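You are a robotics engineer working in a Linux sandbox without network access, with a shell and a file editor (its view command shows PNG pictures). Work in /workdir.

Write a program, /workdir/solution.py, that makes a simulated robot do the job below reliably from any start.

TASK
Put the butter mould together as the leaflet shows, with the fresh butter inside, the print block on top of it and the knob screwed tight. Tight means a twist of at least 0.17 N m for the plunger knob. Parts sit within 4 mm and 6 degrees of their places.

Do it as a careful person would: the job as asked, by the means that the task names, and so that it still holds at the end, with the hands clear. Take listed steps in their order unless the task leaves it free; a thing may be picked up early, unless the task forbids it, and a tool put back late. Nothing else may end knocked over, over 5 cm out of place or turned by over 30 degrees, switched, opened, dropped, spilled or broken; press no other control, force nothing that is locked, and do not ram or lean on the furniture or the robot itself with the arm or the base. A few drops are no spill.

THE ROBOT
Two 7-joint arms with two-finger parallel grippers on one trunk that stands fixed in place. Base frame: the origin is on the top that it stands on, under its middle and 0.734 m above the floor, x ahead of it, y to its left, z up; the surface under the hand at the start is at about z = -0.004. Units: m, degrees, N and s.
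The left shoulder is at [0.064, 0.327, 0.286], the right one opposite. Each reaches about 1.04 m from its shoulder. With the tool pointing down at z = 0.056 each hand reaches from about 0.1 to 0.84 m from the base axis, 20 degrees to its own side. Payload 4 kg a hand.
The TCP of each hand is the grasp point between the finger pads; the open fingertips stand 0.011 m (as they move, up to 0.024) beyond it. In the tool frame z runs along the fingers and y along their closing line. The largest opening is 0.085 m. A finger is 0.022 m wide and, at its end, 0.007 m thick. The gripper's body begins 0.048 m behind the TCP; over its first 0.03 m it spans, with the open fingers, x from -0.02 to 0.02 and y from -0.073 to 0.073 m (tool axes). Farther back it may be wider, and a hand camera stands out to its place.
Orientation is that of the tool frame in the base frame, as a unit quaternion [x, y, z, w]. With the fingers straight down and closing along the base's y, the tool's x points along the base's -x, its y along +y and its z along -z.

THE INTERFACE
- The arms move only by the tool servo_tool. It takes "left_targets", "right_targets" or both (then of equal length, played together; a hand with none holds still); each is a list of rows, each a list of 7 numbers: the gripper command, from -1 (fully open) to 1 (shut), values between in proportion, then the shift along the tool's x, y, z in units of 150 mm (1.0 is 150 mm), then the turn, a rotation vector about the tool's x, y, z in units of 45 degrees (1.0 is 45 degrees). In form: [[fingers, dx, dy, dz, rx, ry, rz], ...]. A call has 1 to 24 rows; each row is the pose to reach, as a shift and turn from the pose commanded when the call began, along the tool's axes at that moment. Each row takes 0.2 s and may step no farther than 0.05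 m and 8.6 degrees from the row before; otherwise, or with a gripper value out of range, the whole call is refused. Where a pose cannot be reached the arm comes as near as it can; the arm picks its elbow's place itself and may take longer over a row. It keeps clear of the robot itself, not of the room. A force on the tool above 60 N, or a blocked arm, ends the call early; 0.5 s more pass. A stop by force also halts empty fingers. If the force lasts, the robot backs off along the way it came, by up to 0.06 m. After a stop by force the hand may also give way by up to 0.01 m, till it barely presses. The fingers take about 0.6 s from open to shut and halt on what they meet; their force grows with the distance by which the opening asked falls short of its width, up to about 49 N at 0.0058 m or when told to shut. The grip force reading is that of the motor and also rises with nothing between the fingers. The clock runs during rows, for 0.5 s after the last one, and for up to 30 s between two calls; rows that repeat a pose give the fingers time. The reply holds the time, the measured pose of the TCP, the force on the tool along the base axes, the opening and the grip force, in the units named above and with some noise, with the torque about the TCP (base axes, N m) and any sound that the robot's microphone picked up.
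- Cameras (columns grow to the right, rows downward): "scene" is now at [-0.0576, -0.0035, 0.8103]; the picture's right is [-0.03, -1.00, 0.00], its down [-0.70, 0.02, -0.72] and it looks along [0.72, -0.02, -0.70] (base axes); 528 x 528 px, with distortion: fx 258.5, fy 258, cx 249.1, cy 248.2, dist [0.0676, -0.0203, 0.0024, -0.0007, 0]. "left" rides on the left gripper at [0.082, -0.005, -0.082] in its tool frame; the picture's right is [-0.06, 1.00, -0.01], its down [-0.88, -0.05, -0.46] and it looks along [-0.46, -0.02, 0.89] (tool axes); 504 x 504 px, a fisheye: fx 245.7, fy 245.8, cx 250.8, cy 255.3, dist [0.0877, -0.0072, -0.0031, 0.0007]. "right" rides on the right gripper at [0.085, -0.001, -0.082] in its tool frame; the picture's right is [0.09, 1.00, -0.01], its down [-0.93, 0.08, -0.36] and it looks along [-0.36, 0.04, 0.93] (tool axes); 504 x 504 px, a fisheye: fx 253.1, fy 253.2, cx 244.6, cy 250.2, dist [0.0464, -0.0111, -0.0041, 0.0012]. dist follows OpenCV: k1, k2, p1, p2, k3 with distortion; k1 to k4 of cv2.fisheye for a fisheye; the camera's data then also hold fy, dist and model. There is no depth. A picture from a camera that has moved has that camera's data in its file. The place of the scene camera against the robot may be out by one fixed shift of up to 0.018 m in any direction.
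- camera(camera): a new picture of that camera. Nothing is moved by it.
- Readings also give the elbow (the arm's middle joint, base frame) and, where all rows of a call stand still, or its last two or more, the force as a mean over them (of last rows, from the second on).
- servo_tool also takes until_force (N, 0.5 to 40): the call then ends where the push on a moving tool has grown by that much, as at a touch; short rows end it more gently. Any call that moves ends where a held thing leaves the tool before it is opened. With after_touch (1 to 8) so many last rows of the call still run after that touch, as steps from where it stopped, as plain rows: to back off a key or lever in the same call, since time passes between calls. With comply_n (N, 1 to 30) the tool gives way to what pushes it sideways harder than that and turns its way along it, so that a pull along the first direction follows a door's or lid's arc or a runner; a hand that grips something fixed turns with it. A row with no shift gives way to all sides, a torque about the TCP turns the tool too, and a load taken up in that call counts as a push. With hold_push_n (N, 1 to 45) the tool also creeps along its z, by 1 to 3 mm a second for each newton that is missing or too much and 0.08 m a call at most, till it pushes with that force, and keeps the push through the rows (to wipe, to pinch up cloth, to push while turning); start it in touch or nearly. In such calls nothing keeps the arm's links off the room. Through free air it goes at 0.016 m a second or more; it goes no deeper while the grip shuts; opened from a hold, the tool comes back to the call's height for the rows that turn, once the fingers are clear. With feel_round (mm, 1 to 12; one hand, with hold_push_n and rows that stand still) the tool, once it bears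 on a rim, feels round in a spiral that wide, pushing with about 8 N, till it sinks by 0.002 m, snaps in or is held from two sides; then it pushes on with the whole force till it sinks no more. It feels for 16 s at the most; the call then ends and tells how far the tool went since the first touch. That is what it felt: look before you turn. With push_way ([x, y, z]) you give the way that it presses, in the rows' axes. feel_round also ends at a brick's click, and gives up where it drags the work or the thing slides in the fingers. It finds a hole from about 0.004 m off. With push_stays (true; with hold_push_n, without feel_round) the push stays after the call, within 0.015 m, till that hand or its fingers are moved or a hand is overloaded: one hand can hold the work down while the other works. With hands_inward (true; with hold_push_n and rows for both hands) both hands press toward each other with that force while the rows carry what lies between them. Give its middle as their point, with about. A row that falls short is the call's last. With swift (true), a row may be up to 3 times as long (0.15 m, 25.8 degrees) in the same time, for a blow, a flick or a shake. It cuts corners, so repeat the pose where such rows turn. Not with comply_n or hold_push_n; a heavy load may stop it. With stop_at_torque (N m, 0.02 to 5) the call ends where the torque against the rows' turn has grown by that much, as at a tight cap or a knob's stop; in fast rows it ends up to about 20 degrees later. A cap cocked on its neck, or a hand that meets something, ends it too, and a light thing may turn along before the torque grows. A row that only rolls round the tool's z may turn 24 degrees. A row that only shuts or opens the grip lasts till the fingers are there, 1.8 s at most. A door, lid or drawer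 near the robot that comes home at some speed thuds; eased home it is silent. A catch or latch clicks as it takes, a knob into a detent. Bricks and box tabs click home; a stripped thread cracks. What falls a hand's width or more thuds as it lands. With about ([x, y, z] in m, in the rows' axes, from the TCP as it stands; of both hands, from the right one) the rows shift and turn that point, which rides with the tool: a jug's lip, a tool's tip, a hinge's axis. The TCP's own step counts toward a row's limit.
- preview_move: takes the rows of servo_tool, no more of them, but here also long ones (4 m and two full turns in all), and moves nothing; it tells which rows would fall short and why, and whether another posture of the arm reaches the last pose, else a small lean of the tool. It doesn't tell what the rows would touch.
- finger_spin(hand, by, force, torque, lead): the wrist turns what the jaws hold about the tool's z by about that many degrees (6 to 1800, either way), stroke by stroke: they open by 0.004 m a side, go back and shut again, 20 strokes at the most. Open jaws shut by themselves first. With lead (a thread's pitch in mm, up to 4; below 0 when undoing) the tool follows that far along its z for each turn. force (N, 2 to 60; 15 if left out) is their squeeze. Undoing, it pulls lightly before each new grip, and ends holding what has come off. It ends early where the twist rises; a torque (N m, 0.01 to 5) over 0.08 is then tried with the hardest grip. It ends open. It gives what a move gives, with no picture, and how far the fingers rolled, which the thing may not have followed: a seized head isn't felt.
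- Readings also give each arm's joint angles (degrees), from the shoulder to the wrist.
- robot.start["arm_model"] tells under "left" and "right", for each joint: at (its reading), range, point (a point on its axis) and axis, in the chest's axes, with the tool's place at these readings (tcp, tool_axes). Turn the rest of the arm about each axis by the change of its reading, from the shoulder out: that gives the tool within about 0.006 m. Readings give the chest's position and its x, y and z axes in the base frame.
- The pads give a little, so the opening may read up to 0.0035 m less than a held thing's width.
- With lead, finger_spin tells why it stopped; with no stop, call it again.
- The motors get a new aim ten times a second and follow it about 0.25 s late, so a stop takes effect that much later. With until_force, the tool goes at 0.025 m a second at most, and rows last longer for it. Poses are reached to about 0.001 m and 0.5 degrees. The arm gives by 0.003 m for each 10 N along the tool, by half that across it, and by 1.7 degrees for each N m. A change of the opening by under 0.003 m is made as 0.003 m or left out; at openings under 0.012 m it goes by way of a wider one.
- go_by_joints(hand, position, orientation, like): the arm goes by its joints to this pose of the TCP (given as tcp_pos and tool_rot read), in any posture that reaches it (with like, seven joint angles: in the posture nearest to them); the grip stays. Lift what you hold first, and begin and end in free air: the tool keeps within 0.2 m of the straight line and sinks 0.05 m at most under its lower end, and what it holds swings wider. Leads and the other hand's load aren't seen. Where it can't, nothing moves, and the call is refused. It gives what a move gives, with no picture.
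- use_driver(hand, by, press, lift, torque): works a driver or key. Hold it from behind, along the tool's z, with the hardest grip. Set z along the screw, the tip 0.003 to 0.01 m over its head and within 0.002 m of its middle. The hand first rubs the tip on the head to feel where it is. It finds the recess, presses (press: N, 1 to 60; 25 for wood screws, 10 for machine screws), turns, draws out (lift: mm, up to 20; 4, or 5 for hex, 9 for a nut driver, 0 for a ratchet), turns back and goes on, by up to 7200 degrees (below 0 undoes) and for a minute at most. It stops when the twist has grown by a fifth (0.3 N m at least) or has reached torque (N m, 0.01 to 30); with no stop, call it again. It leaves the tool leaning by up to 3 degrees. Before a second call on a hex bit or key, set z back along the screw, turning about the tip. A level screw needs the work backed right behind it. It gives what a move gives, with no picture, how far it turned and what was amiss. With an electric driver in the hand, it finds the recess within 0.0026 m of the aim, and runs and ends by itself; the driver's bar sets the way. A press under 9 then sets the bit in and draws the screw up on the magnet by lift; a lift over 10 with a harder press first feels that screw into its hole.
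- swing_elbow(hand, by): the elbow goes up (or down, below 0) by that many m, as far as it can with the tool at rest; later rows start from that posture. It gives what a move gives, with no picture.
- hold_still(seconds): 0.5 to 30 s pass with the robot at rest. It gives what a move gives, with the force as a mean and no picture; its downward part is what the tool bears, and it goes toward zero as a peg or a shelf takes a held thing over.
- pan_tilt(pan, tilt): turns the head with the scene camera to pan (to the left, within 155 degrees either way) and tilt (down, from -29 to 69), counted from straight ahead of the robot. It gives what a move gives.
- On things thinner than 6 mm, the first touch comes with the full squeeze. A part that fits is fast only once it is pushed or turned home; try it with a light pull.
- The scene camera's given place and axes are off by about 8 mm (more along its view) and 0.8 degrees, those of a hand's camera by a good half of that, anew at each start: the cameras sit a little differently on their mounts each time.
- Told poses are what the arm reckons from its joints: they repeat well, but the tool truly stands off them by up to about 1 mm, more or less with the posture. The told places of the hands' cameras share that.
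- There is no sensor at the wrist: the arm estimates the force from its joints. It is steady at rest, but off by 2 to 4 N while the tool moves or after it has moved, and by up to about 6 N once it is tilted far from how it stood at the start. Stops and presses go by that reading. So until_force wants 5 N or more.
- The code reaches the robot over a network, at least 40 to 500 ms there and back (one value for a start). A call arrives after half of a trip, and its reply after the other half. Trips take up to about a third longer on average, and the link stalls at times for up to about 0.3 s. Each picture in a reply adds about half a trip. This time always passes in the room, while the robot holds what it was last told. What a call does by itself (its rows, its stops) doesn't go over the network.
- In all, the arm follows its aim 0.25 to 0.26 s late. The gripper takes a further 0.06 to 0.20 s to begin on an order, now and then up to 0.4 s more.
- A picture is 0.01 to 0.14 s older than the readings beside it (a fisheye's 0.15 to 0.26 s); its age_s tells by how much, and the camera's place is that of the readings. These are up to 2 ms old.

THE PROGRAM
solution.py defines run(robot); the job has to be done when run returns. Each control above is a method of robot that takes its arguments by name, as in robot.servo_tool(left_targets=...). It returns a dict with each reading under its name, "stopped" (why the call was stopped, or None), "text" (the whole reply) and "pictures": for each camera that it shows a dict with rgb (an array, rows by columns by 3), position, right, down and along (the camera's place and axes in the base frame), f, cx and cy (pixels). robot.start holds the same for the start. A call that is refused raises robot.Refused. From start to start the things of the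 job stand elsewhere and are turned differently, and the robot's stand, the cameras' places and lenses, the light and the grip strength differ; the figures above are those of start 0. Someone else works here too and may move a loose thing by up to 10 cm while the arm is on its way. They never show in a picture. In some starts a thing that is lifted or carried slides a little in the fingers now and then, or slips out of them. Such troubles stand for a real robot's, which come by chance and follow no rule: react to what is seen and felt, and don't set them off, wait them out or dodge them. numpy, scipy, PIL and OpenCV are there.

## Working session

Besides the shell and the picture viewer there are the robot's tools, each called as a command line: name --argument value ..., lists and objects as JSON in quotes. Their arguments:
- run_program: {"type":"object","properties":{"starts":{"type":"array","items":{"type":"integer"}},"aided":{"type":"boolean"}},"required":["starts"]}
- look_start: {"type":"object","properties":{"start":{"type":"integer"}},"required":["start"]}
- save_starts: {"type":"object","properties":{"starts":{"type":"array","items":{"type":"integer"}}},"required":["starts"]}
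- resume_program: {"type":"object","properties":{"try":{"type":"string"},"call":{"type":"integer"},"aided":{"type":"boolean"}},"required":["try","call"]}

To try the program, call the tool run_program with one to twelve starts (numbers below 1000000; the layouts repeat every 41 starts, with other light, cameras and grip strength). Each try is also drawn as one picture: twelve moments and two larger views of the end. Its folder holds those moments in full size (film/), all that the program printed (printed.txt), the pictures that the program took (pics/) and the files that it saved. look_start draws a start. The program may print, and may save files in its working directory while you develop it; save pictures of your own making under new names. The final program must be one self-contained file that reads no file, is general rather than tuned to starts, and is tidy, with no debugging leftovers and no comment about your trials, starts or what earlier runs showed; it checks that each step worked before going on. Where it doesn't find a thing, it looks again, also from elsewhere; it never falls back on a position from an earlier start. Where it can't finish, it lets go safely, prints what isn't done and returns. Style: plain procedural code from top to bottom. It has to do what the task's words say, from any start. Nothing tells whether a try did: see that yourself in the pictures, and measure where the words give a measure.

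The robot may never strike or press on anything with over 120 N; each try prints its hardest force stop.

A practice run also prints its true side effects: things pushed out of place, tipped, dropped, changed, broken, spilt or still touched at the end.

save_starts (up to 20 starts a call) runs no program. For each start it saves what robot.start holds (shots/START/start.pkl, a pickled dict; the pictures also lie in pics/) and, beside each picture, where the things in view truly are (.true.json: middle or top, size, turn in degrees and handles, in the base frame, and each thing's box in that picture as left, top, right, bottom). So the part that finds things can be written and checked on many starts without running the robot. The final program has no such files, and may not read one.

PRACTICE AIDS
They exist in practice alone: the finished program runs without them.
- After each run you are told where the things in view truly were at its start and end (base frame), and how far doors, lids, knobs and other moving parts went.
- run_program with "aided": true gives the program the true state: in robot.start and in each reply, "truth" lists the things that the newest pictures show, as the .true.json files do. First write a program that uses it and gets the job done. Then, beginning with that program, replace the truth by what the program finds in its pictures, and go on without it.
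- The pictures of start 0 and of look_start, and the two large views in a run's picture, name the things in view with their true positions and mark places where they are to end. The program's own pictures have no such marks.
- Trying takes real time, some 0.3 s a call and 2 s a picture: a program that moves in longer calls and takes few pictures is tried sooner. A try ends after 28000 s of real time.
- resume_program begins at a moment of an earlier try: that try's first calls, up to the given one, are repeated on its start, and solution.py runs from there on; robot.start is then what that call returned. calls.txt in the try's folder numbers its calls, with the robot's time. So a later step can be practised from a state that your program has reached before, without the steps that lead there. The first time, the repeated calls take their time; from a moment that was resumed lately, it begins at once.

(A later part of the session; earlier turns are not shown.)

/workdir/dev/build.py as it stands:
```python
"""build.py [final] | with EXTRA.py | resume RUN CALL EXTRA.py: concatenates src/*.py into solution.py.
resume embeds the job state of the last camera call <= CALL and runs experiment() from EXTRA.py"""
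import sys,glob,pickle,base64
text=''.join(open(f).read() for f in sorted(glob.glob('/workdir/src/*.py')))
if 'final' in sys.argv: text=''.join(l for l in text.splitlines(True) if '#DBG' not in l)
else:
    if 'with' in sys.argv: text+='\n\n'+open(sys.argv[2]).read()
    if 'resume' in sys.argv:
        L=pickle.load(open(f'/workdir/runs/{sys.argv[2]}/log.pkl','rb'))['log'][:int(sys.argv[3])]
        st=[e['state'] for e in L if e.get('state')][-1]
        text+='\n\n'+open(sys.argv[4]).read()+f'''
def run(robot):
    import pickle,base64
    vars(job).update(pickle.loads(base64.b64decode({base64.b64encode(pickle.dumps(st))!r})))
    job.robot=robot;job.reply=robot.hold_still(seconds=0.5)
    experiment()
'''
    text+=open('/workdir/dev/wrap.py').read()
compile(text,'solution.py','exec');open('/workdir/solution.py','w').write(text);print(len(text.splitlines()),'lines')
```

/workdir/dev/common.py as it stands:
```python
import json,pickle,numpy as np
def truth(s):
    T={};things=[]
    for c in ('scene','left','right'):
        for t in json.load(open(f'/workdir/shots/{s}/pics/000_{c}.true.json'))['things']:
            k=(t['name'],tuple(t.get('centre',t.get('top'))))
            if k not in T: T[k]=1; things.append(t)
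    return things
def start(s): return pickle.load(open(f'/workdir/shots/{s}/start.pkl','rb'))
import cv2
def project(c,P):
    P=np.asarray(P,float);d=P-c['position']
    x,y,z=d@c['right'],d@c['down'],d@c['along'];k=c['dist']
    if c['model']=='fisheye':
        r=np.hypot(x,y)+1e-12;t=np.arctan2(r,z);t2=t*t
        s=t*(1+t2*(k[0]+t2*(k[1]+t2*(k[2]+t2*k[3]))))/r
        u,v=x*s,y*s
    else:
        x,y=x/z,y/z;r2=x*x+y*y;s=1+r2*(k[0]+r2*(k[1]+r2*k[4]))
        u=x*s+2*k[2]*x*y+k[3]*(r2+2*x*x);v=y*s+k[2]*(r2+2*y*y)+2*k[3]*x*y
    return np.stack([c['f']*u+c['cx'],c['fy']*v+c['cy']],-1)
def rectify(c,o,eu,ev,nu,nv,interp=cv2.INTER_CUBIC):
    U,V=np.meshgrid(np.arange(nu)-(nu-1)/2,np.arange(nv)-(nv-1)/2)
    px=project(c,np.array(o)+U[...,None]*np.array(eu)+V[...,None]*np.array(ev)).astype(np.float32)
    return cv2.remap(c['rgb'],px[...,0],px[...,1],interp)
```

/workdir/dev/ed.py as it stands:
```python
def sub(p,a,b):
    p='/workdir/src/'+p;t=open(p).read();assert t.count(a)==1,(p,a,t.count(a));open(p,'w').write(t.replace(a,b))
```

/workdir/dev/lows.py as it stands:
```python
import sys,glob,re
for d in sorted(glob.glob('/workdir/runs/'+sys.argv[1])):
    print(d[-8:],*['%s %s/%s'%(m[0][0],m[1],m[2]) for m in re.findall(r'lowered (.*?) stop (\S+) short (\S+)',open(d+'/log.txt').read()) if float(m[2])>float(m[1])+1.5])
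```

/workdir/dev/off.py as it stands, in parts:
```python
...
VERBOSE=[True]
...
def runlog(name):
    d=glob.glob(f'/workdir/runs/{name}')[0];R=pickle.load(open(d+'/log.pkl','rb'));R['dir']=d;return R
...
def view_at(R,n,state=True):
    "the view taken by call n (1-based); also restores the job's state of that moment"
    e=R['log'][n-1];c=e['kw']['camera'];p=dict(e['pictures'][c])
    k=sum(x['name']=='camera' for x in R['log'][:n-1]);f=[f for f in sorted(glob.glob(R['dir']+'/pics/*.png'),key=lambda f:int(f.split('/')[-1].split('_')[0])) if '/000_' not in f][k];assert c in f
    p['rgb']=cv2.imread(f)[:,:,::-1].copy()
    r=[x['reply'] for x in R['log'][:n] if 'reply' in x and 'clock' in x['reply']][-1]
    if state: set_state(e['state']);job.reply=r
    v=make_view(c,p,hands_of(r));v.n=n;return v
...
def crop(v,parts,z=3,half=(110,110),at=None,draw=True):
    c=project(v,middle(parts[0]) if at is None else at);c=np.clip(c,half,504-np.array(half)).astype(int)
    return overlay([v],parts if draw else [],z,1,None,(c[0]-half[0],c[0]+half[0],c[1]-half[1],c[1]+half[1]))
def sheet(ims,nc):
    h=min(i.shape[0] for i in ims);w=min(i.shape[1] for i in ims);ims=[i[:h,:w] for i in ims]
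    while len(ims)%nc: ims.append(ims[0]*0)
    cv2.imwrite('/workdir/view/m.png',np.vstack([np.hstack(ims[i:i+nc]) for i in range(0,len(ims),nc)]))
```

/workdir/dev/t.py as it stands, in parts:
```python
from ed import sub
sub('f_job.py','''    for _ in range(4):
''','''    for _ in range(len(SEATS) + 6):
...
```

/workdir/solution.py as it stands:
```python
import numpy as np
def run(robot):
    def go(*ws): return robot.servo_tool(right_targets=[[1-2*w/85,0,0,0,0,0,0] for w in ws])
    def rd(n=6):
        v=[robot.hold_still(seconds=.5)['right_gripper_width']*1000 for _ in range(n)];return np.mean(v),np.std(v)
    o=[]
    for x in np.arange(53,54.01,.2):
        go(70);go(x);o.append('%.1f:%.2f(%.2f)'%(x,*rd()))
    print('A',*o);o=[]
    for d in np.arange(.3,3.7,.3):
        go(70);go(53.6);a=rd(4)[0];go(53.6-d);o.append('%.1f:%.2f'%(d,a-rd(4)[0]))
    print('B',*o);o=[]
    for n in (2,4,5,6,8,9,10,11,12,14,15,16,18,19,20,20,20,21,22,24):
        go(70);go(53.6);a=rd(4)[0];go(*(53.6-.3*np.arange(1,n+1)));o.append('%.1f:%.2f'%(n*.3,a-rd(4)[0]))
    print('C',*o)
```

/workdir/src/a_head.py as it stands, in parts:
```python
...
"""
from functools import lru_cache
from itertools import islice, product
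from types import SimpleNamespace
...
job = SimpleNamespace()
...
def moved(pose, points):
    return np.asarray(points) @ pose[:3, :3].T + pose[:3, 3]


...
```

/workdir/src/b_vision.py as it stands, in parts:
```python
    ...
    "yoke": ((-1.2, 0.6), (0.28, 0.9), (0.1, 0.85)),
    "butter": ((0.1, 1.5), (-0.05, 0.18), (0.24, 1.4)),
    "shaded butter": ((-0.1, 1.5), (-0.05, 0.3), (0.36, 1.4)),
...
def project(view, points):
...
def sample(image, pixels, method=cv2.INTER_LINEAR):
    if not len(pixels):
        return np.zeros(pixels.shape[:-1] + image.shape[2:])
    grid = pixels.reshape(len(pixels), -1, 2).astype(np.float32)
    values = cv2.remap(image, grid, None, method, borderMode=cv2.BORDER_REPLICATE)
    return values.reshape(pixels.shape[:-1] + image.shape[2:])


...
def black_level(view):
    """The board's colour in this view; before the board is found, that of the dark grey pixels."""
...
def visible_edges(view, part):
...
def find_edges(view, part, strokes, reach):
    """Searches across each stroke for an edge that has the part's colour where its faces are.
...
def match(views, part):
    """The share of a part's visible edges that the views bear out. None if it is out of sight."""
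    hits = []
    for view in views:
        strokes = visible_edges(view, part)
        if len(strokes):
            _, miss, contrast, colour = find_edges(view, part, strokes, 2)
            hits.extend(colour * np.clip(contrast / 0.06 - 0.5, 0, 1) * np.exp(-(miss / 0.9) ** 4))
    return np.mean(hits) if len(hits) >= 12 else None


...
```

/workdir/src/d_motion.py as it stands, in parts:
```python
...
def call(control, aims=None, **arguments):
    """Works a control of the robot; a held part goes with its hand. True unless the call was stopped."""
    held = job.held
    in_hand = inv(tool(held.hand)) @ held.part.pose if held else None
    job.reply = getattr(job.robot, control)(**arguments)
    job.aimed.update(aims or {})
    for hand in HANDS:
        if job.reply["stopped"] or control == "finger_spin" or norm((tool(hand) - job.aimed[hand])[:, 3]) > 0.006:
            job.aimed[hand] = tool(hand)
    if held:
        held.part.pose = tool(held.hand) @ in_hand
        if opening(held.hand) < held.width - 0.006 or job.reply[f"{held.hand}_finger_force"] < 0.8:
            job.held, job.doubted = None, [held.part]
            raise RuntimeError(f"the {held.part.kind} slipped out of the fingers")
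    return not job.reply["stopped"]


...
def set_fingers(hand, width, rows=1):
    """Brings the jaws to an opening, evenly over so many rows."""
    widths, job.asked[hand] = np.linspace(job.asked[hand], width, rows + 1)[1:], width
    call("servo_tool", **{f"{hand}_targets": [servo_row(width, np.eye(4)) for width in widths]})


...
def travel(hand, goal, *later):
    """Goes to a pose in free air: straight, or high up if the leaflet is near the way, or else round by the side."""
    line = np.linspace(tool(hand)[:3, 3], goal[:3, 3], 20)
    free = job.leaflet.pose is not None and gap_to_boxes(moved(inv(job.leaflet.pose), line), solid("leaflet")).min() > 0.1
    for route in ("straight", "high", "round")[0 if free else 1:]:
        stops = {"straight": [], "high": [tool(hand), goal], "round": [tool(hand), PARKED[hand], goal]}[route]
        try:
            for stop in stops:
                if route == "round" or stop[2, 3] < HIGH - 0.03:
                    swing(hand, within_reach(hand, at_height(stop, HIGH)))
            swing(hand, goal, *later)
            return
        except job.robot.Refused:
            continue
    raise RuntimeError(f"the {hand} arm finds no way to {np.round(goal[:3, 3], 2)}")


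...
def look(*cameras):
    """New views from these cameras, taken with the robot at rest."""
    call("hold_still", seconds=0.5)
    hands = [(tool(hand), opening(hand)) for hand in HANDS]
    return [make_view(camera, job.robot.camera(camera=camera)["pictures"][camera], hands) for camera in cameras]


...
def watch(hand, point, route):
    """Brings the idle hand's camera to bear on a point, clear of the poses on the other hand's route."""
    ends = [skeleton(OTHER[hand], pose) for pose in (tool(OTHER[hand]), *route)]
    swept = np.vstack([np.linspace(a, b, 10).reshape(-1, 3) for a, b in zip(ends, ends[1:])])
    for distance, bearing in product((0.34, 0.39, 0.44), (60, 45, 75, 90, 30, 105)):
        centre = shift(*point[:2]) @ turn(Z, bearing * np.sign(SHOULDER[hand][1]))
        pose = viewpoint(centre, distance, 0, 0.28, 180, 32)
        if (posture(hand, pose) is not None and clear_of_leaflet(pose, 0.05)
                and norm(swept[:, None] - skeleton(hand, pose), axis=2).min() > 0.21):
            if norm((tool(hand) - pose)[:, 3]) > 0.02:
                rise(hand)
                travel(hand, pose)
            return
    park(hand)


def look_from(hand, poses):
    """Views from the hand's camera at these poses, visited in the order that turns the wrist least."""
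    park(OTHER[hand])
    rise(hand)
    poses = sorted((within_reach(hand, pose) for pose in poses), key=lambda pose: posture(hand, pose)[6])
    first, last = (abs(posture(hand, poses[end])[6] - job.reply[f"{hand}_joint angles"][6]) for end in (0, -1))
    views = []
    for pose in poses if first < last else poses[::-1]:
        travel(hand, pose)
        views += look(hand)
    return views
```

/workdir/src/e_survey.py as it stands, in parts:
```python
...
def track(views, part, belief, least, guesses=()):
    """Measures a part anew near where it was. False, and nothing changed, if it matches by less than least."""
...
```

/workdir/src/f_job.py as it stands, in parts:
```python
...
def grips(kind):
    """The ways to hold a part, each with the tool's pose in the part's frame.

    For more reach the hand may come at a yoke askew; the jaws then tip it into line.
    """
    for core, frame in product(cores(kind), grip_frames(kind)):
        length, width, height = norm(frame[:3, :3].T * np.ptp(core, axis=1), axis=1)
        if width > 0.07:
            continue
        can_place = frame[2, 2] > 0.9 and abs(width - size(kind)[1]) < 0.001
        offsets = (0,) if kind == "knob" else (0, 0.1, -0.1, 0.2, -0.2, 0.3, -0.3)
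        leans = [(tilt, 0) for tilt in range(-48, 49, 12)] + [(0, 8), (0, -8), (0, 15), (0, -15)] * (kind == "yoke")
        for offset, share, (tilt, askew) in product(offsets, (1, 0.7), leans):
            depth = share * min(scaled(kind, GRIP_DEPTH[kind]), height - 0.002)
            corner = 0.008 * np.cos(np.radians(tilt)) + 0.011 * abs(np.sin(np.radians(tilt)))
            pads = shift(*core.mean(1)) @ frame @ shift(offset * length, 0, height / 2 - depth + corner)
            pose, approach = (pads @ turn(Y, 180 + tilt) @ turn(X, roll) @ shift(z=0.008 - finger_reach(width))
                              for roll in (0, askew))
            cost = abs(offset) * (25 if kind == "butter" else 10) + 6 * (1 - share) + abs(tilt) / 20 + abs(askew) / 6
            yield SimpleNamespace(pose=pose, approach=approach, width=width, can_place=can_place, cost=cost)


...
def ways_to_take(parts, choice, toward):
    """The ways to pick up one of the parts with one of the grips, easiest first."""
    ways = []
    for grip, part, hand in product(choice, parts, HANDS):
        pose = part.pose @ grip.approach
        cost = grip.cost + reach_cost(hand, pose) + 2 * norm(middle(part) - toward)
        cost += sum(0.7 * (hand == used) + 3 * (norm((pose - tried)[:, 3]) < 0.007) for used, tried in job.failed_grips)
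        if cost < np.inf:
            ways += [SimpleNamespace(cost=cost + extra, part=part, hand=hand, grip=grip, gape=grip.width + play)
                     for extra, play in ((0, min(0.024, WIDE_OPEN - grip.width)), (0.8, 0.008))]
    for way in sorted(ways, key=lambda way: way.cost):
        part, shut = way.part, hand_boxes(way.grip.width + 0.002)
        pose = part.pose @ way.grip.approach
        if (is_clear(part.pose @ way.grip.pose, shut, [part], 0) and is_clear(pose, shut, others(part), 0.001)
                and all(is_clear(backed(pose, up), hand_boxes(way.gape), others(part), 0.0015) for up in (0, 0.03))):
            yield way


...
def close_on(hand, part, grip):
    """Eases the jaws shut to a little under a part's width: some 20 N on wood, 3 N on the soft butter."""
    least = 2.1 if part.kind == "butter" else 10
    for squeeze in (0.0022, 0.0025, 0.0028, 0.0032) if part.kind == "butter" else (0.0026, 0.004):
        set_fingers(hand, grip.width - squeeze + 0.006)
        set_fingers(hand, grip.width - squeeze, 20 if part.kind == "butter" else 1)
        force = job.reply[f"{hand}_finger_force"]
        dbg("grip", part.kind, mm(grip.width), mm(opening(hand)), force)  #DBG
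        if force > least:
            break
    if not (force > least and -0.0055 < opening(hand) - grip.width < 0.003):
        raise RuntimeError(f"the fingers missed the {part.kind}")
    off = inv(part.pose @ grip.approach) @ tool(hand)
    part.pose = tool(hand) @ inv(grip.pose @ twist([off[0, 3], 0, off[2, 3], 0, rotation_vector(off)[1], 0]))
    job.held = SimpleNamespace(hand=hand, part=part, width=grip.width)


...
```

```bash
cd /workdir && cd dev && cat > t33.py <<'EOF'
from off import *
import re
VERBOSE[0]=False
for d in sorted(glob.glob('/workdir/runs/02[4-8]*')):
    L=open(d+'/log.txt').read().split('\n')
    i=[k for k,l in enumerate(L) if 'pick butter' in l]
    if not i: continue
    n=int([l for l in L[i[0]:] if ' camera [' in l][0].split()[0])
    R=runlog(d.split('/')[-1]);v=view_at(R,n);b=[p for p in job.loose if p.kind=='butter'][0]
    track([v],b,RESTING,0)
    st=visible_edges(v,b);_,miss,con,col=find_edges(v,b,st,2)
    c=np.median(sample(v.image,project(v,moved(b.pose,[[x,y,.039] for x in(-.03,0,.03) for y in(-.015,0,.015)]))),0)
    r,g,bl=np.log((c+10)/(black_level(v)+10))
    print(d[-11:],'match %.2f col %.2f con %.2f miss %.2f'%(match([v],b),col.mean(),np.clip(con/.06-.5,0,1).mean(),np.exp(-(miss/.9)**4).mean()),c.round(),black_level(v).round(),'%.2f %.2f %.2f'%(g,r-g,g-bl))
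EOF
python3 t33.py
```

```text
/024_start0 match 0.87 col 1.00 con 1.00 miss 0.87 [255. 254. 209.] [ 99. 117. 125.] 0.73 0.15 0.25
/024_start1 match 0.93 col 1.00 con 1.00 miss 0.93 [217. 198. 142.] [89. 87. 93.] 0.76 0.07 0.37
024_start11 match 0.80 col 0.99 con 1.00 miss 0.81 [202. 190. 135.] [ 93.  91. 101.] 0.68 0.04 0.41
024_start12 match 0.90 col 0.99 con 1.00 miss 0.90 [255. 255. 210.] [86. 87. 93.] 1.00 0.01 0.25
/024_start2 match 0.52 col 0.96 con 0.67 miss 0.77 [193. 185. 132.] [81. 86. 88.] 0.71 0.10 0.34
/024_start3 match 0.94 col 1.00 con 1.00 miss 0.94 [251. 255. 204.] [102. 109. 111.] 0.80 0.05 0.23
/024_start8 match 0.83 col 0.94 con 0.93 miss 0.91 [211. 188. 151.] [81. 78. 87.] 0.81 0.08 0.30
025_start11 match 0.81 col 0.99 con 1.00 miss 0.82 [224. 210. 153.] [104. 102. 113.] 0.67 0.05 0.40
025_start15 match 0.84 col 0.86 con 1.00 miss 0.97 [205. 190. 149.] [88. 90. 97.] 0.69 0.09 0.29
025_start17 match 0.56 col 0.58 con 1.00 miss 0.92 [229. 209. 173.] [ 97.  95. 100.] 0.73 0.07 0.22
025_start26 match 0.79 col 0.93 con 1.00 miss 0.86 [255. 255. 206.] [83. 89. 97.] 0.99 0.06 0.29
025_start27 match 0.74 col 0.99 con 0.88 miss 0.82 [207. 191. 152.] [ 94.  94. 106.] 0.66 0.07 0.33
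025_start28 match 0.96 col 1.00 con 0.99 miss 0.97 [255. 248. 194.] [103. 100. 106.] 0.86 -0.00 0.29
/025_start3 match 0.67 col 0.70 con 1.00 miss 0.93 [225. 235. 186.] [91. 96. 98.] 0.84 0.01 0.24
025_start38 match 0.87 col 1.00 con 1.00 miss 0.87 [254. 245. 152.] [92. 99. 94.] 0.85 0.10 0.41
/025_start7 match 0.68 col 0.71 con 1.00 miss 0.92 [211. 222. 168.] [77. 85. 83.] 0.89 0.04 0.24
/026_start1 match 0.92 col 1.00 con 1.00 miss 0.92 [216. 197. 140.] [88. 85. 92.] 0.78 0.06 0.40
026_start16 match 0.78 col 0.95 con 0.81 miss 0.92 [254. 237. 180.] [101.  95.  98.] 0.86 0.01 0.30
026_start19 match 0.40 col 0.87 con 0.69 miss 0.72 [231. 197. 137.] [93. 87. 85.] 0.76 0.09 0.33
026_start20 match 0.93 col 1.00 con 1.00 miss 0.94 [221. 214. 141.] [90. 93. 97.] 0.78 0.07 0.43
026_start26 match 0.87 col 0.98 con 1.00 miss 0.89 [255. 255. 214.] [ 86.  93. 101.] 0.95 0.07 0.25
026_start34 match 0.46 col 0.61 con 0.88 miss 0.87 [220. 205. 158.] [94. 92. 94.] 0.75 0.05 0.27
026_start39 match 0.61 col 0.76 con 0.84 miss 0.92 [234. 226. 155.] [101. 100.  93.] 0.77 0.02 0.30
/026_start7 match 0.70 col 0.75 con 1.00 miss 0.90 [201. 211. 157.] [72. 81. 79.] 0.89 0.05 0.26
/027_start0 match 0.84 col 0.98 con 1.00 miss 0.86 [245. 254. 200.] [ 89. 104. 109.] 0.84 0.11 0.27
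/027_start1 match 0.94 col 1.00 con 1.00 miss 0.94 [204. 185. 133.] [72. 69. 73.] 0.90 0.06 0.36
027_start28 match 0.85 col 0.89 con 0.99 miss 0.97 [248. 232. 180.] [82. 80. 83.] 0.99 0.04 0.27
/027_start3 match 0.86 col 0.90 con 1.00 miss 0.93 [239. 249. 196.] [87. 91. 91.] 0.94 0.01 0.23
027_start34 match 0.42 col 0.60 con 0.83 miss 0.90 [215. 201. 157.] [90. 87. 89.] 0.77 0.04 0.25
/027_start8 match 0.83 col 0.94 con 0.93 miss 0.91 [220. 195. 155.] [75. 72. 78.] 0.92 0.07 0.29
028_start10 match 0.78 col 0.80 con 1.00 miss 0.93 [241. 236. 164.] [92. 93. 87.] 0.87 0.03 0.28
028_start13 match 0.87 col 0.99 con 1.00 miss 0.88 [255. 255. 185.] [81. 85. 84.] 1.02 0.05 0.29
/028_start4 match 0.94 col 1.00 con 1.00 miss 0.94 [248. 250. 195.] [90. 95. 98.] 0.91 0.04 0.27
/028_start5 match 0.67 col 0.75 con 0.97 miss 0.89 [231. 230. 167.] [82. 85. 83.] 0.93 0.04 0.28
/028_start6 match 0.58 col 0.69 con 1.00 miss 0.77 [254. 254. 207.] [107. 108. 107.] 0.80 0.01 0.19
/028_start9 match 0.84 col 0.99 con 1.00 miss 0.85 [236. 230. 175.] [79. 83. 92.] 0.95 0.07 0.36
```

```bash
cd /workdir/dev && cat t8.py; cat ed.py; python3 - <<'EOF'
from ed import sub
sub('b_vision.py','"butter": ((0.1, 1.5), (-0.05, 0.18), (0.24, 1.4)),','"butter": ((0.1, 1.5), (-0.05, 0.18), (0.19, 1.4)),')
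sub('b_vision.py','''    hits = []
    for view in views:''','''    hits, faint = [], 0.035 if part.kind == "butter" else 0.06
    for view in views:''')
sub('b_vision.py','np.clip(contrast / 0.06 - 0.5, 0, 1)','np.clip(contrast / faint - 0.5, 0, 1)')
EOF
python3 t33.py | sort -k3 -n | head -8
```

```text
"t8.py RUNGLOB: identify on the survey views of logged runs, compared with truth"
from off import *
VERBOSE[0]=False
_c=standing_guesses
for d in sorted(glob.glob('/workdir/runs/'+sys.argv[1])):
    R=runlog(d.split('/')[-1]);C=cams(R)
    V=[view_at(R,n,False) for n in C[3:11]];view_at(R,C[19])
    T=true_parts(R['start']['truth'])
    for p in job.loose: p.pose=None;p.seat=None
    job.held=None;ALL=[]
    def standing_guesses(*a):
        r=_c(*a);ALL.extend(r);return r
    t=time.time();identify(V)
    def err(g): return min([norm(middle(g)-middle(q)) for q in T if q.kind==g.kind] or [9])
    print(d.split('/')[-1],'%.0fs'%(time.time()-t),[(p.kind[:3],None if p.pose is None else mm(err(p))) for p in job.loose if p.pose is None or err(p)>.003],
      'min true %.2f'%min(match(V,p) for p in job.loose if p.pose is not None),'false',sorted([(round(float(s),2),g.kind) for s,g in ALL if min(norm(middle(g)-middle(q)) for q in T)>.03 and s>.35])[::-1][:3])
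def sub(p,a,b):
    p='/workdir/src/'+p;t=open(p).read();assert t.count(a)==1,(p,a,t.count(a));open(p,'w').write(t.replace(a,b))
026_start19 match 0.56 col 0.89 con 0.67 miss 0.72 [231. 196. 136.] [93. 87. 85.] 0.76 0.10 0.33
/028_start6 match 0.69 col 0.85 con 1.00 miss 0.78 [254. 254. 207.] [107. 108. 107.] 0.80 0.01 0.19
/024_start2 match 0.70 col 1.00 con 0.67 miss 0.75 [194. 185. 132.] [81. 86. 88.] 0.71 0.10 0.34
027_start34 match 0.72 col 0.83 con 0.85 miss 0.90 [215. 201. 157.] [90. 87. 89.] 0.77 0.04 0.25
026_start34 match 0.75 col 0.87 con 0.87 miss 0.86 [220. 205. 158.] [94. 92. 94.] 0.75 0.05 0.27
/028_start5 match 0.77 col 0.87 con 0.97 miss 0.90 [231. 230. 167.] [82. 85. 83.] 0.93 0.04 0.28
025_start27 match 0.78 col 1.00 con 0.88 miss 0.81 [207. 191. 152.] [ 94.  94. 106.] 0.66 0.07 0.33
025_start26 match 0.79 col 0.93 con 1.00 miss 0.86 [255. 255. 206.] [83. 89. 97.] 0.99 0.06 0.29
```

```bash
cd /workdir/dev && (timeout 560 python3 t8.py '02[68]*' > /tmp/t8a.txt 2>&1 &) ; cat > t30.py <<'EOF'
from off import *
VERBOSE[0]=False
ims=[]
for name in ('026_start19','028_start6','024_start2'):
    L=open('/workdir/runs/'+name+'/log.txt').read().split('\n')
    i=[k for k,l in enumerate(L) if 'pick butter' in l]
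    n=int([l for l in L[i[0]:] if ' camera [' in l][0].split()[0])
    R=runlog(name);v=view_at(R,n);b=[p for p in job.loose if p.kind=='butter'][0];track([v],b,RESTING,0)
    ims+=[crop(v,[b],3,(80,80),draw=False),crop(v,[b],3,(80,80))]
sheet(ims[::2]+ims[1::2],3)
EOF
python3 t30.py; timeout 400 python3 t8.py '025*'; cat /tmp/t8a.txt
```

```text
025_start11 5s [] min true 0.70 false []
025_start15 5s [('kno', 3.6)] min true 0.44 false []
025_start17 5s [('kno', 3.9)] min true 0.45 false []
025_start19 6s [] min true 0.41 false []
025_start26 5s [] min true 0.80 false []
025_start27 5s [] min true 0.71 false []
025_start28 6s [] min true 0.73 false []
025_start3 6s [] min true 0.69 false []
025_start38 6s [] min true 0.70 false []
025_start7 6s [] min true 0.71 false []
```

View /workdir/view/m.png

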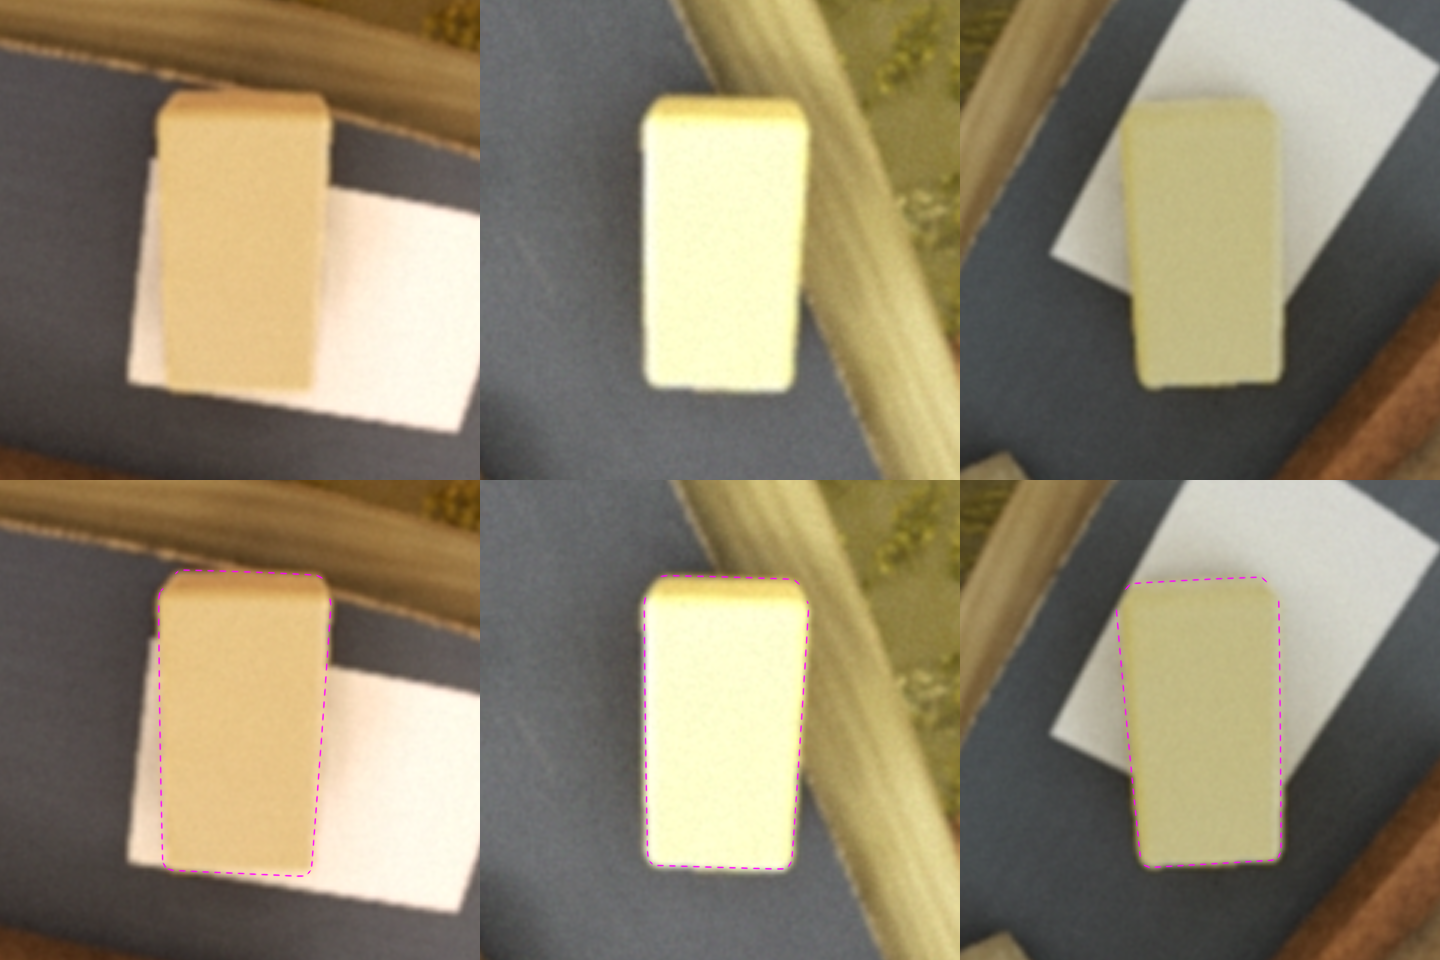

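```bash
sleep 60; cat /tmp/t8a.txt
```

```text
026_start1 5s [] min true 0.79 false []
026_start16 6s [] min true 0.55 false []
026_start19 5s [('yok', 3.2)] min true 0.44 false []
026_start20 5s [] min true 0.79 false []
026_start26 5s [] min true 0.80 false []
026_start34 5s [] min true 0.58 false []
026_start39 5s [] min true 0.70 false []
026_start7 5s [] min true 0.70 false []
028_start10 5s [] min true 0.73 false []
028_start13 6s [] min true 0.68 false []
028_start4 5s [('kno', 4.9)] min true 0.37 false []
028_start5 5s [] min true 0.79 false []
028_start6 5s [] min true 0.70 false []
028_start9 5s [] min true 0.66 false []
```

```bash
cd /workdir/dev && python3 - <<'EOF'
from ed import sub
sub('f_job.py','''some 20 N on wood, 3 N on the soft butter."""
    least = 2.1 if part.kind == "butter" else 10
    for squeeze in (0.0022, 0.0025, 0.0028, 0.0032) if part.kind == "butter" else (0.0026, 0.004):
        set_fingers(hand, grip.width - squeeze + 0.006)
        set_fingers(hand, grip.width - squeeze, 20 if part.kind == "butter" else 1)
''','''some 20 N on wood, 2 N on the soft butter."""
    squeezes, least, rows = (0.0026, 0.004), 10, 1
    if part.kind == "butter":
        squeezes, least, rows = (0.0019, 0.002, 0.0022, 0.0025, 0.003), 1.3, 20
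    for squeeze in squeezes:
        set_fingers(hand, grip.width - squeeze + 0.006)
        set_fingers(hand, grip.width - squeeze, rows)
''')
sub('d_motion.py','_finger_force"] < 0.8:','_finger_force"] < 0.5:')
sub('f_job.py','abs(offset) * (25 if kind == "butter" else 10)','abs(offset) * (40 if kind == "butter" else 10)')
sub('f_job.py','''        cost += sum(0.7 * (hand == used) + 3 * (norm((pose - tried)[:, 3]) < 0.007) for used, tried in job.failed_grips)
''','''        for used, tried in job.failed_grips:
            cost += 0.7 * (hand == used) + 1.6 * (norm((pose - tried)[:, 3]) < 0.007) * (1 + (norm(pose - tried) < 0.1))
''')
sub('d_motion.py','''        except job.robot.Refused:
            continue
    raise RuntimeError(f"the {hand} arm finds no way to {np.round(goal[:3, 3], 2)}")
''','''        except job.robot.Refused:
            if route == "round":
                raise
''')
sub('d_motion.py','''        travel(hand, pose)
        views += look(hand)
    return views''','''        with suppress(job.robot.Refused):
            travel(hand, pose)
        views += look(hand)
    return views''')
sub('d_motion.py','''"""Views from the hand's camera at these poses, visited in the order that turns the wrist least."""''','''"""Views from the hand's camera at these poses, or as near as it gets, in the order that turns the wrist least."""''')
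sub('a_head.py','from functools import lru_cache\n','from contextlib import suppress\nfrom functools import lru_cache\n')
EOF
cd ..; python3 dev/lows.py '026*' | tail -30; python3 dev/tr.py 026_start39 6 3 "not where"
```

```text
6_start1 e -0.5/3.7 e -0.5/3.5 e -0.5/3.5 k 6.8/9.4
_start16 y 4.5/7.4 y 4.5/7.2 k 6.8/9
_start19 b 32.5/51.9 k 6.9/9.5
_start20
_start26 y 3.5/8.4
_start34 e -0.5/1.7 y 4/23 y 4/16 y 4/15.3 y 4/15.5 y 4/15 y 4/14.8 y 4/15.5 y 4/14.5
_start39 e -0.5/1.2 y 3.5/7.9
6_start7 y 3/14 y 3/11.1 y 3/5.2
===== /workdir/runs/026_start39
  ...
412 t787.5 go_by l  p[533.4, 209.0, 254.5] F[-0.4, 1.2, 1.2] w85.3 g0.0 q[-2, 38, 1, 71, -27, 90, -53]
    pick print block right cost 0.39 [575.3, -87.2, 22.2] d[0.0, -0.0, 35.8] r[-180.0, 0.0, 0.0] 0.07537
413 t793.3 go_by r  p[575.0, -87.2, 189.5] F[-0.2, 1.6, 1.4] w85.3 g0.1 q[26, 40, 1, 69, -1, 70, 10]
    track print block *0.98 d[0.3, 0.0, 0.0] r[0.0, -0.0, -0.0] | 0.98 
416 t796.3 servo r  p[575.7, -86.7, 84.6] F[-1.1, 0.5, 0.7] w85.3 g1.0
    track print block 0.03  | *0.13 d[8.5, -4.3, -0.0] r[-0.0, 0.0, -0.2]
    TROUBLE the print block is not where it was
419 t799.7 servo r  p[575.4, -86.7, 189.9] F[0.4, 0.9, -0.4] w85.3 g0.0
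420 t803.3 go_by l  p[419.6, 480.4, 379.9] F[1.0, 0.5, 0.7] w85.3 g0.1 q[-21, 10, 2, 82, 0, 88, 0]
421 t809.9 go_by r  p[580.6, -127.1, 219.6] F[-0.9, 3.0, -0.1] w85.3 g0.0 q[22, 38, 2, 69, -1, 73, -103]
```

```bash
cd /workdir; grep -v ' camera \[' runs/026_start39/log.txt | sed -n '/^421 /,/^450 /p' | grep -v go_by | cut -c1-200; grep -v ' camera \[' runs/026_start34/log.txt | grep -n "lowered yoke" | head -3; grep -v ' camera \[' runs/026_start34/log.txt | awk '/pick yoke/{n++} n>=1' | sed -n 1,130p | grep -v "track base\|go_by" | cut -c1-210
```

```text
    seek print block [575.5, -87.0, 22.2] 0.96[ 0.599 -0.014  0.023] 0.96[ 0.599 -0.014  0.023] 0.96[ 0.599 -0.014  0.023]
    examine print block [598.6, -13.6, 23.4] 0.88(0)
    examine print block [611.6, -4.5, 23.2] 0.46(0)
    examine print block [581.6, -25.1, 23.2] 0.45(0)
    examined print block 0.8772 [598.5, -13.6, 22.6] 0.03191
    sits ('print block', 0, 0, 70, 0) [180.1, -23.7, -67.8] d[110.5, -144.1, -67.9] r[0.0, 0.0, -10.6]
442 t860.8 servo r  p[592.0, -5.7, 189.1] F[-0.8, 0.6, 0.0] w85.3 g0.0
    pick print block left cost 0.55 [598.5, -13.6, 22.2] d[0.0, -0.0, 35.8] r[-180.0, 0.0, 0.0] 0.07537
    track print block *0.99 d[1.0, -2.0, 0.0] r[0.0, 0.0, -0.1] | 0.99 
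447 t870.6 servo l  p[600.7, -15.2, 84.8] F[0.3, 0.7, 1.1] w85.3 g0.0
    track print block *0.98 d[-0.5, -0.2, 0.0] r[-0.0, 0.0, 0.1] | 0.98 
450 t873.4 servo l  p[600.2, -14.8, 74.4] F[0.5, 0.1, -1.2] w75.2 g0.1
213:    lowered yoke stop 4 short 23 d[-0.1, 0.4, 23.0] r[0.1, -0.2, -0.1]
216:    lowered yoke stop 4 short 16 d[0.0, -0.7, 16.0] r[-0.4, 0.1, 0.4]
219:    lowered yoke stop 4 short 15.3 d[-1.1, 0.7, 15.3] r[0.2, -0.2, -0.2]
    pick yoke left cost 1.07 [703.9, 200.4, 24.2] d[-0.0, 0.0, 43.7] r[0.0, 180.0, 0.0] 0.03767
    track yoke *0.78 d[0.5, 0.1, 0.0] r[0.0, -0.0, 0.0] | 0.71 
226 t468.0 servo l  p[700.3, 197.2, 93.6] F[-1.5, -1.5, -1.0] w85.3 g0.1
    track yoke *0.67 d[-0.3, 0.2, 0.0] r[0.0, 0.0, -0.2] | 0.67 
229 t471.0 servo l  p[700.6, 197.6, 83.0] F[-1.8, -0.1, -0.5] w37.7 g0.0
230 t473.4 servo l {'until_force': 8} p[702.0, 199.0, 52.5] F[-0.1, -1.2, 0.1] w37.7 g0.1
231 t474.7 servo l  p[702.0, 198.9, 52.9] F[-0.1, -1.0, -0.1] w16.8 g0.1
232 t475.9 servo l  p[702.0, 198.9, 52.9] F[-0.1, -1.1, 0.1] w13.9 g19.1
    grip yoke 13.7 13.9 19.1
233 t477.2 servo l  p[701.9, 199.0, 73.7] F[-2.3, -1.1, -1.6] w13.9 g18.7
234 t479.2 servo l  p[701.5, 199.3, 189.7] F[-1.7, -1.3, -3.3] w13.9 g19.1
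    track yoke *0.62 d[0.7, -0.1, 0.1] r[0.0, -0.9, -0.0] | 0.62  | 0.61 
    guides ['d[-0.5, -1.2, -0.1] r[-1.0, 0.1, -0.1]', 'd[-0.2, 0.6, -0.0] r[0.5, -0.1, -0.2]'] last d[0.0, 0.0, 0.4] r[0.0, 0.3, -0.1]
239 t485.6 servo l  p[369.6, -57.9, 142.1] F[-1.2, -1.9, -1.0] w13.9 g18.5
240 t486.8 servo l  p[369.6, -58.0, 142.3] F[-1.3, -1.9, -0.6] w13.9 g43.4
    track yoke *0.65 d[1.6, -0.2, -0.4] r[0.0, -1.5, -0.1] | 0.64  | 0.60 
    guides ['d[-0.5, -1.1, -0.1] r[-1.0, 0.1, 0.0]', 'd[-0.3, 0.4, -0.0] r[0.5, -0.1, -0.2]'] last d[0.3, -0.1, 0.1] r[0.0, -0.0, -0.1]
244 t490.3 servo l  p[369.0, -58.4, 138.1] F[-1.3, 0.8, -1.7] w13.9 g44.1
245 t492.0 servo l {'until_force': 8} p[369.7, -58.7, 135.6] F[-1.5, -0.3, -1.4] w13.9 g44.2 ["stopped in row 5 (left hand): the force on the tool changed by as much as was asked; the commanded pose now lies on
    lowered yoke stop 4 short 23 d[-0.1, 0.4, 23.0] r[0.1, -0.2, -0.1]
246 t496.9 servo l  p[370.0, -57.8, 133.5] F[-0.7, -0.3, -3.3] w13.9 g43.4
247 t498.8 servo l {'until_force': 8} p[370.0, -57.9, 128.6] F[-2.0, -2.0, 0.9] w13.9 g43.9 ["stopped in row 6 (left hand): the force on the tool changed by as much as was asked; the commanded pose now lies on 
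    lowered yoke stop 4 short 16 d[0.0, -0.7, 16.0] r[-0.4, 0.1, 0.4]
248 t503.8 servo l  p[369.7, -58.6, 128.6] F[-1.9, -0.4, 1.9] w13.9 g43.6
249 t505.5 servo l {'until_force': 8} p[370.2, -59.5, 127.9] F[-1.8, -1.4, -3.0] w13.6 g44.2 ["stopped in row 5 (left hand): the force on the tool changed by as much as was asked; the commanded pose now lies on
    lowered yoke stop 4 short 15.3 d[-1.1, 0.7, 15.3] r[0.2, -0.2, -0.2]
250 t506.6 servo l  p[369.5, -57.1, 143.2] F[-1.6, -2.3, -2.0] w13.6 g44.0
    track yoke *0.71 d[0.4, -0.1, -0.6] r[0.0, -1.1, -0.0] | 0.70  | 0.73 
    guides ['d[-0.1, -1.0, -0.1] r[-1.0, 0.1, 0.1]', 'd[-0.3, 0.4, -0.0] r[0.5, -0.1, -0.3]'] last d[-0.0, -0.1, 0.3] r[0.0, 0.1, -0.0]
254 t510.1 servo l  p[369.2, -56.7, 138.9] F[-1.1, -0.9, 0.5] w13.6 g44.2
255 t512.7 servo l {'until_force': 8} p[369.0, -57.4, 128.4] F[-2.8, -0.6, -0.5] w13.6 g43.7 ["stopped in row 9 (left hand): the force on the tool changed by as much as was asked; the commanded pose now lies on
    lowered yoke stop 4 short 15.5 d[0.8, -0.2, 15.5] r[0.1, -0.0, -0.1]
256 t517.7 servo l  p[369.9, -57.7, 128.4] F[-1.6, 0.3, 2.6] w13.6 g43.8
257 t519.3 servo l {'until_force': 8} p[370.1, -57.7, 127.9] F[-1.7, -0.9, -1.0] w13.6 g43.9 ["stopped in row 5 (left hand): the force on the tool changed by as much as was asked; the commanded pose now lies on
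    lowered yoke stop 4 short 15 d[-0.4, -1.0, 15.0] r[-0.2, 0.3, -0.0]
258 t524.3 servo l  p[369.2, -58.2, 127.6] F[-0.8, -1.3, 2.3] w13.6 g43.8
259 t525.9 servo l {'until_force': 8} p[369.3, -58.7, 127.7] F[-1.5, -0.1, 0.3] w13.6 g44.5 ["stopped in row 5 (left hand): the force on the tool changed by as much as was asked; the commanded pose now lies on 
    lowered yoke stop 4 short 14.8 d[-0.2, 0.5, 14.8] r[0.2, -0.2, -0.1]
260 t527.1 servo l  p[368.6, -57.7, 142.8] F[-1.8, -2.4, -0.8] w13.6 g44.0
    track yoke *0.71 d[0.4, -0.1, -0.4] r[-0.0, -0.7, -0.0] | 0.70  | 0.70 
    guides ['d[0.2, -0.9, -0.1] r[-1.0, 0.1, 0.1]', 'd[-0.3, 0.3, -0.0] r[0.5, -0.1, -0.3]'] last d[-0.1, -0.0, 0.3] r[-0.0, 0.2, 0.0]
264 t530.6 servo l  p[368.3, -56.8, 138.2] F[-1.9, -0.7, -1.1] w13.6 g44.1
265 t533.0 servo l {'until_force': 8} p[369.0, -57.7, 128.5] F[-0.6, -0.6, 1.0] w13.6 g44.0 ["stopped in row 8 (left hand): the force on the tool changed by as much as was asked; the commanded pose now lies on 
    lowered yoke stop 4 short 15.5 d[0.7, -0.5, 15.5] r[-0.0, 0.3, 0.3]
266 t538.0 servo l  p[368.5, -57.4, 128.0] F[-2.5, -1.1, 1.5] w13.6 g44.4
267 t539.5 servo l {'until_force': 8} p[368.9, -57.1, 127.4] F[0.1, -0.5, -0.4] w13.6 g44.1 ["stopped in row 4 (left hand): the force on the tool changed by as much as was asked; the commanded pose now lies on 
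    lowered yoke stop 4 short 14.5 d[1.5, -0.9, 14.5] r[-0.1, -0.1, -0.1]
268 t544.4 servo l  p[369.0, -57.8, 125.9] F[-2.2, 0.2, -1.3] w13.6 g44.0
269 t546.2 servo l {'until_force': 8} p[368.7, -57.3, 117.4] F[-1.2, 0.2, 0.7] w13.6 g43.7
    lowered yoke stop 4 short 4.5 d[1.6, -0.6, 4.5] r[-0.0, -0.2, -0.1]
270 t547.3 servo l  p[368.7, -57.4, 117.5] F[-1.2, 0.0, 0.8] w22.3 g0.1
271 t549.0 servo l  p[369.4, -57.4, 157.2] F[0.4, -0.8, -2.6] w22.3 g0.0
272 t550.6 servo l  p[369.3, -57.7, 157.3] F[0.3, -0.8, -2.5] w85.3 g0.0
    guides ['d[-0.2, -1.3, -0.1] r[-1.0, 0.1, 0.1]', 'd[0.1, 1.0, -0.0] r[0.5, -0.1, -0.2]'] last d[0.2, 0.3, -0.0] r[-0.0, 0.0, 0.1]
    track yoke *0.80 d[1.0, 0.2, 0.8] r[0.4, -0.5, 0.1] | 0.80 
    sits ('yoke', -75, 0, 61, 90) [-0.6, 0.5, 0.8] d[0.9, 0.2, 0.8] r[0.4, -0.5, 0.2]
276 t553.9 servo l  p[369.0, -57.6, 190.2] F[-0.2, -1.1, -2.5] w85.3 g0.1
    pick yoke left cost 1.84 [198.9, -253.4, 24.3] d[-0.0, 0.0, 43.7] r[0.0, 180.0, 0.0] 0.03767
    track yoke *0.95 d[0.4, 0.3, 0.0] r[0.0, 0.0, 0.1] | 0.95 
281 t563.3 servo l  p[198.9, -253.6, 93.4] F[-2.4, -0.5, -1.7] w85.3 g0.0
    track yoke *0.97 d[-0.1, 0.1, 0.0] r[-0.0, 0.0, 0.1] | 0.97 
284 t566.4 servo l  p[198.2, -253.1, 83.2] F[-0.5, -1.4, -1.3] w37.7 g0.1
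285 t568.7 servo l {'until_force': 8} p[198.2, -253.2, 53.2] F[-0.5, -0.4, -2.8] w37.7 g0.1
286 t569.9 servo l  p[198.2, -253.2, 53.3] F[-0.6, -0.3, -2.8] w16.8 g0.2
287 t571.2 servo l  p[198.2, -253.2, 53.2] F[-0.6, -0.3, -3.0] w13.6 g19.0
    grip yoke 13.7 13.6 19
288 t572.6 servo l  p[198.6, -253.0, 73.8] F[-0.5, -0.7, -0.9] w13.6 g19.0
289 t574.5 servo l  p[198.0, -252.2, 189.2] F[-1.8, -1.9, -2.0] w13.6 g19.2
    track yoke *0.72 d[0.9, -0.5, -1.5] r[-0.0, 0.8, 0.0] | 0.71  | 0.74 
    guides ['d[0.1, -1.1, -0.1] r[-1.0, 0.0, 0.1]', 'd[0.1, 1.0, -0.0] r[0.5, -0.1, 0.1]'] last d[-0.4, -0.1, 0.3] r[-0.0, 0.2, 0.0]
295 t585.0 servo l  p[476.1, 42.2, 143.7] F[-1.2, -0.9, -0.6] w13.6 g19.0
296 t586.2 servo l  p[476.1, 42.1, 143.7] F[-1.1, -0.9, -0.7] w13.6 g43.6
    track yoke *0.87 d[0.5, 0.2, 0.0] r[-0.0, -0.9, 0.0] | 0.89  | 0.89 
    guides ['d[0.2, -1.2, -0.1] r[-1.0, 0.0, 0.1]', 'd[-0.1, 0.8, -0.0] r[0.5, -0.1, -0.0]'] last d[-0.2, 0.0, 0.4] r[-0.0, 0.0, 0.0]
300 t589.6 servo l  p[475.6, 42.3, 139.0] F[-2.6, -0.6, -0.2] w13.6 g44.2
301 t592.6 servo l {'until_force': 8} p[475.4, 42.5, 117.0] F[-0.3, -1.9, -0.7] w13.6 g43.6
    lowered yoke stop 4 short 3.6 d[0.6, 0.2, 3.6] r[0.0, -0.3, -0.1]
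302 t593.8 servo l  p[475.6, 42.4, 117.5] F[-1.9, -1.7, -1.2] w22.3 g0.1
303 t595.3 servo l  p[475.3, 42.4, 157.4] F[-2.5, -0.4, -2.6] w22.3 g0.1
304 t596.8 servo l  p[475.3, 42.4, 157.0] F[-2.6, -0.5, -2.6] w85.3 g0.0
    guides ['d[0.1, -1.1, -0.1] r[-1.0, 0.0, 0.1]', 'd[-0.0, 0.9, -0.0] r[0.5, -0.1, -0.0]'] last d[-0.0, 0.0, -0.0] r[0.0, 0.0, -0.0]
    track yoke *0.78 d[0.2, 0.2, -0.2] r[0.5, 0.3, -0.2] | 0.78 
    sits ('yoke', 75, 0, 61, 90) [-0.4, 0.3, -0.2] d[0.4, 0.2, -0.2] r[0.5, 0.3, -0.1]
308 t600.1 servo l  p[475.6, 42.7, 190.6] F[-1.6, 0.9, -1.7] w85.3 g0.0
    pick butter right cost 0.52 [456.1, -225.9, 29.2] d[-0.0, 0.0, 45.4] r[0.0, 180.0, 0.0] 0.07379
    track butter *0.47 d[-0.4, -0.1, 0.0] r[-0.0, 0.0, -0.0] | 0.47 
    TROUBLE the butter is not where it was
    seek butter [456.1, -225.9, 29.2] 0.69[ 0.456 -0.226  0.031] 0.59[ 0.456 -0.226  0.031] 0.59[ 0.456 -0.226  0.031]
    examine butter [456.0, -225.7, 30.8] 0.55(0) 0.34(81)
    examined butter 0.551 [456.1, -225.6, 30.2] 0.5965
335 t670.5 servo r  p[461.1, -217.3, 190.2] F[0.0, 0.9, -1.1] w85.3 g0.2
    seek butter [465.2, -49.6, 9.2] 0.86[ 0.456 -0.226  0.029] 0.76[ 0.456 -0.226  0.029] 0.76[ 0.456 -0.226  0.029]
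    examine butter [456.0, -225.9, 29.2] 0.57(0) 0.31(87)
    examined butter 0.5693 [456.1, -225.8, 30.1] 0.5073
357 t726.0 servo r  p[460.2, -216.8, 190.4] F[0.2, 0.6, -1.0] w85.3 g0.2
```

```bash
cd /workdir && python3 dev/build.py
```

```text
1749 lines
```

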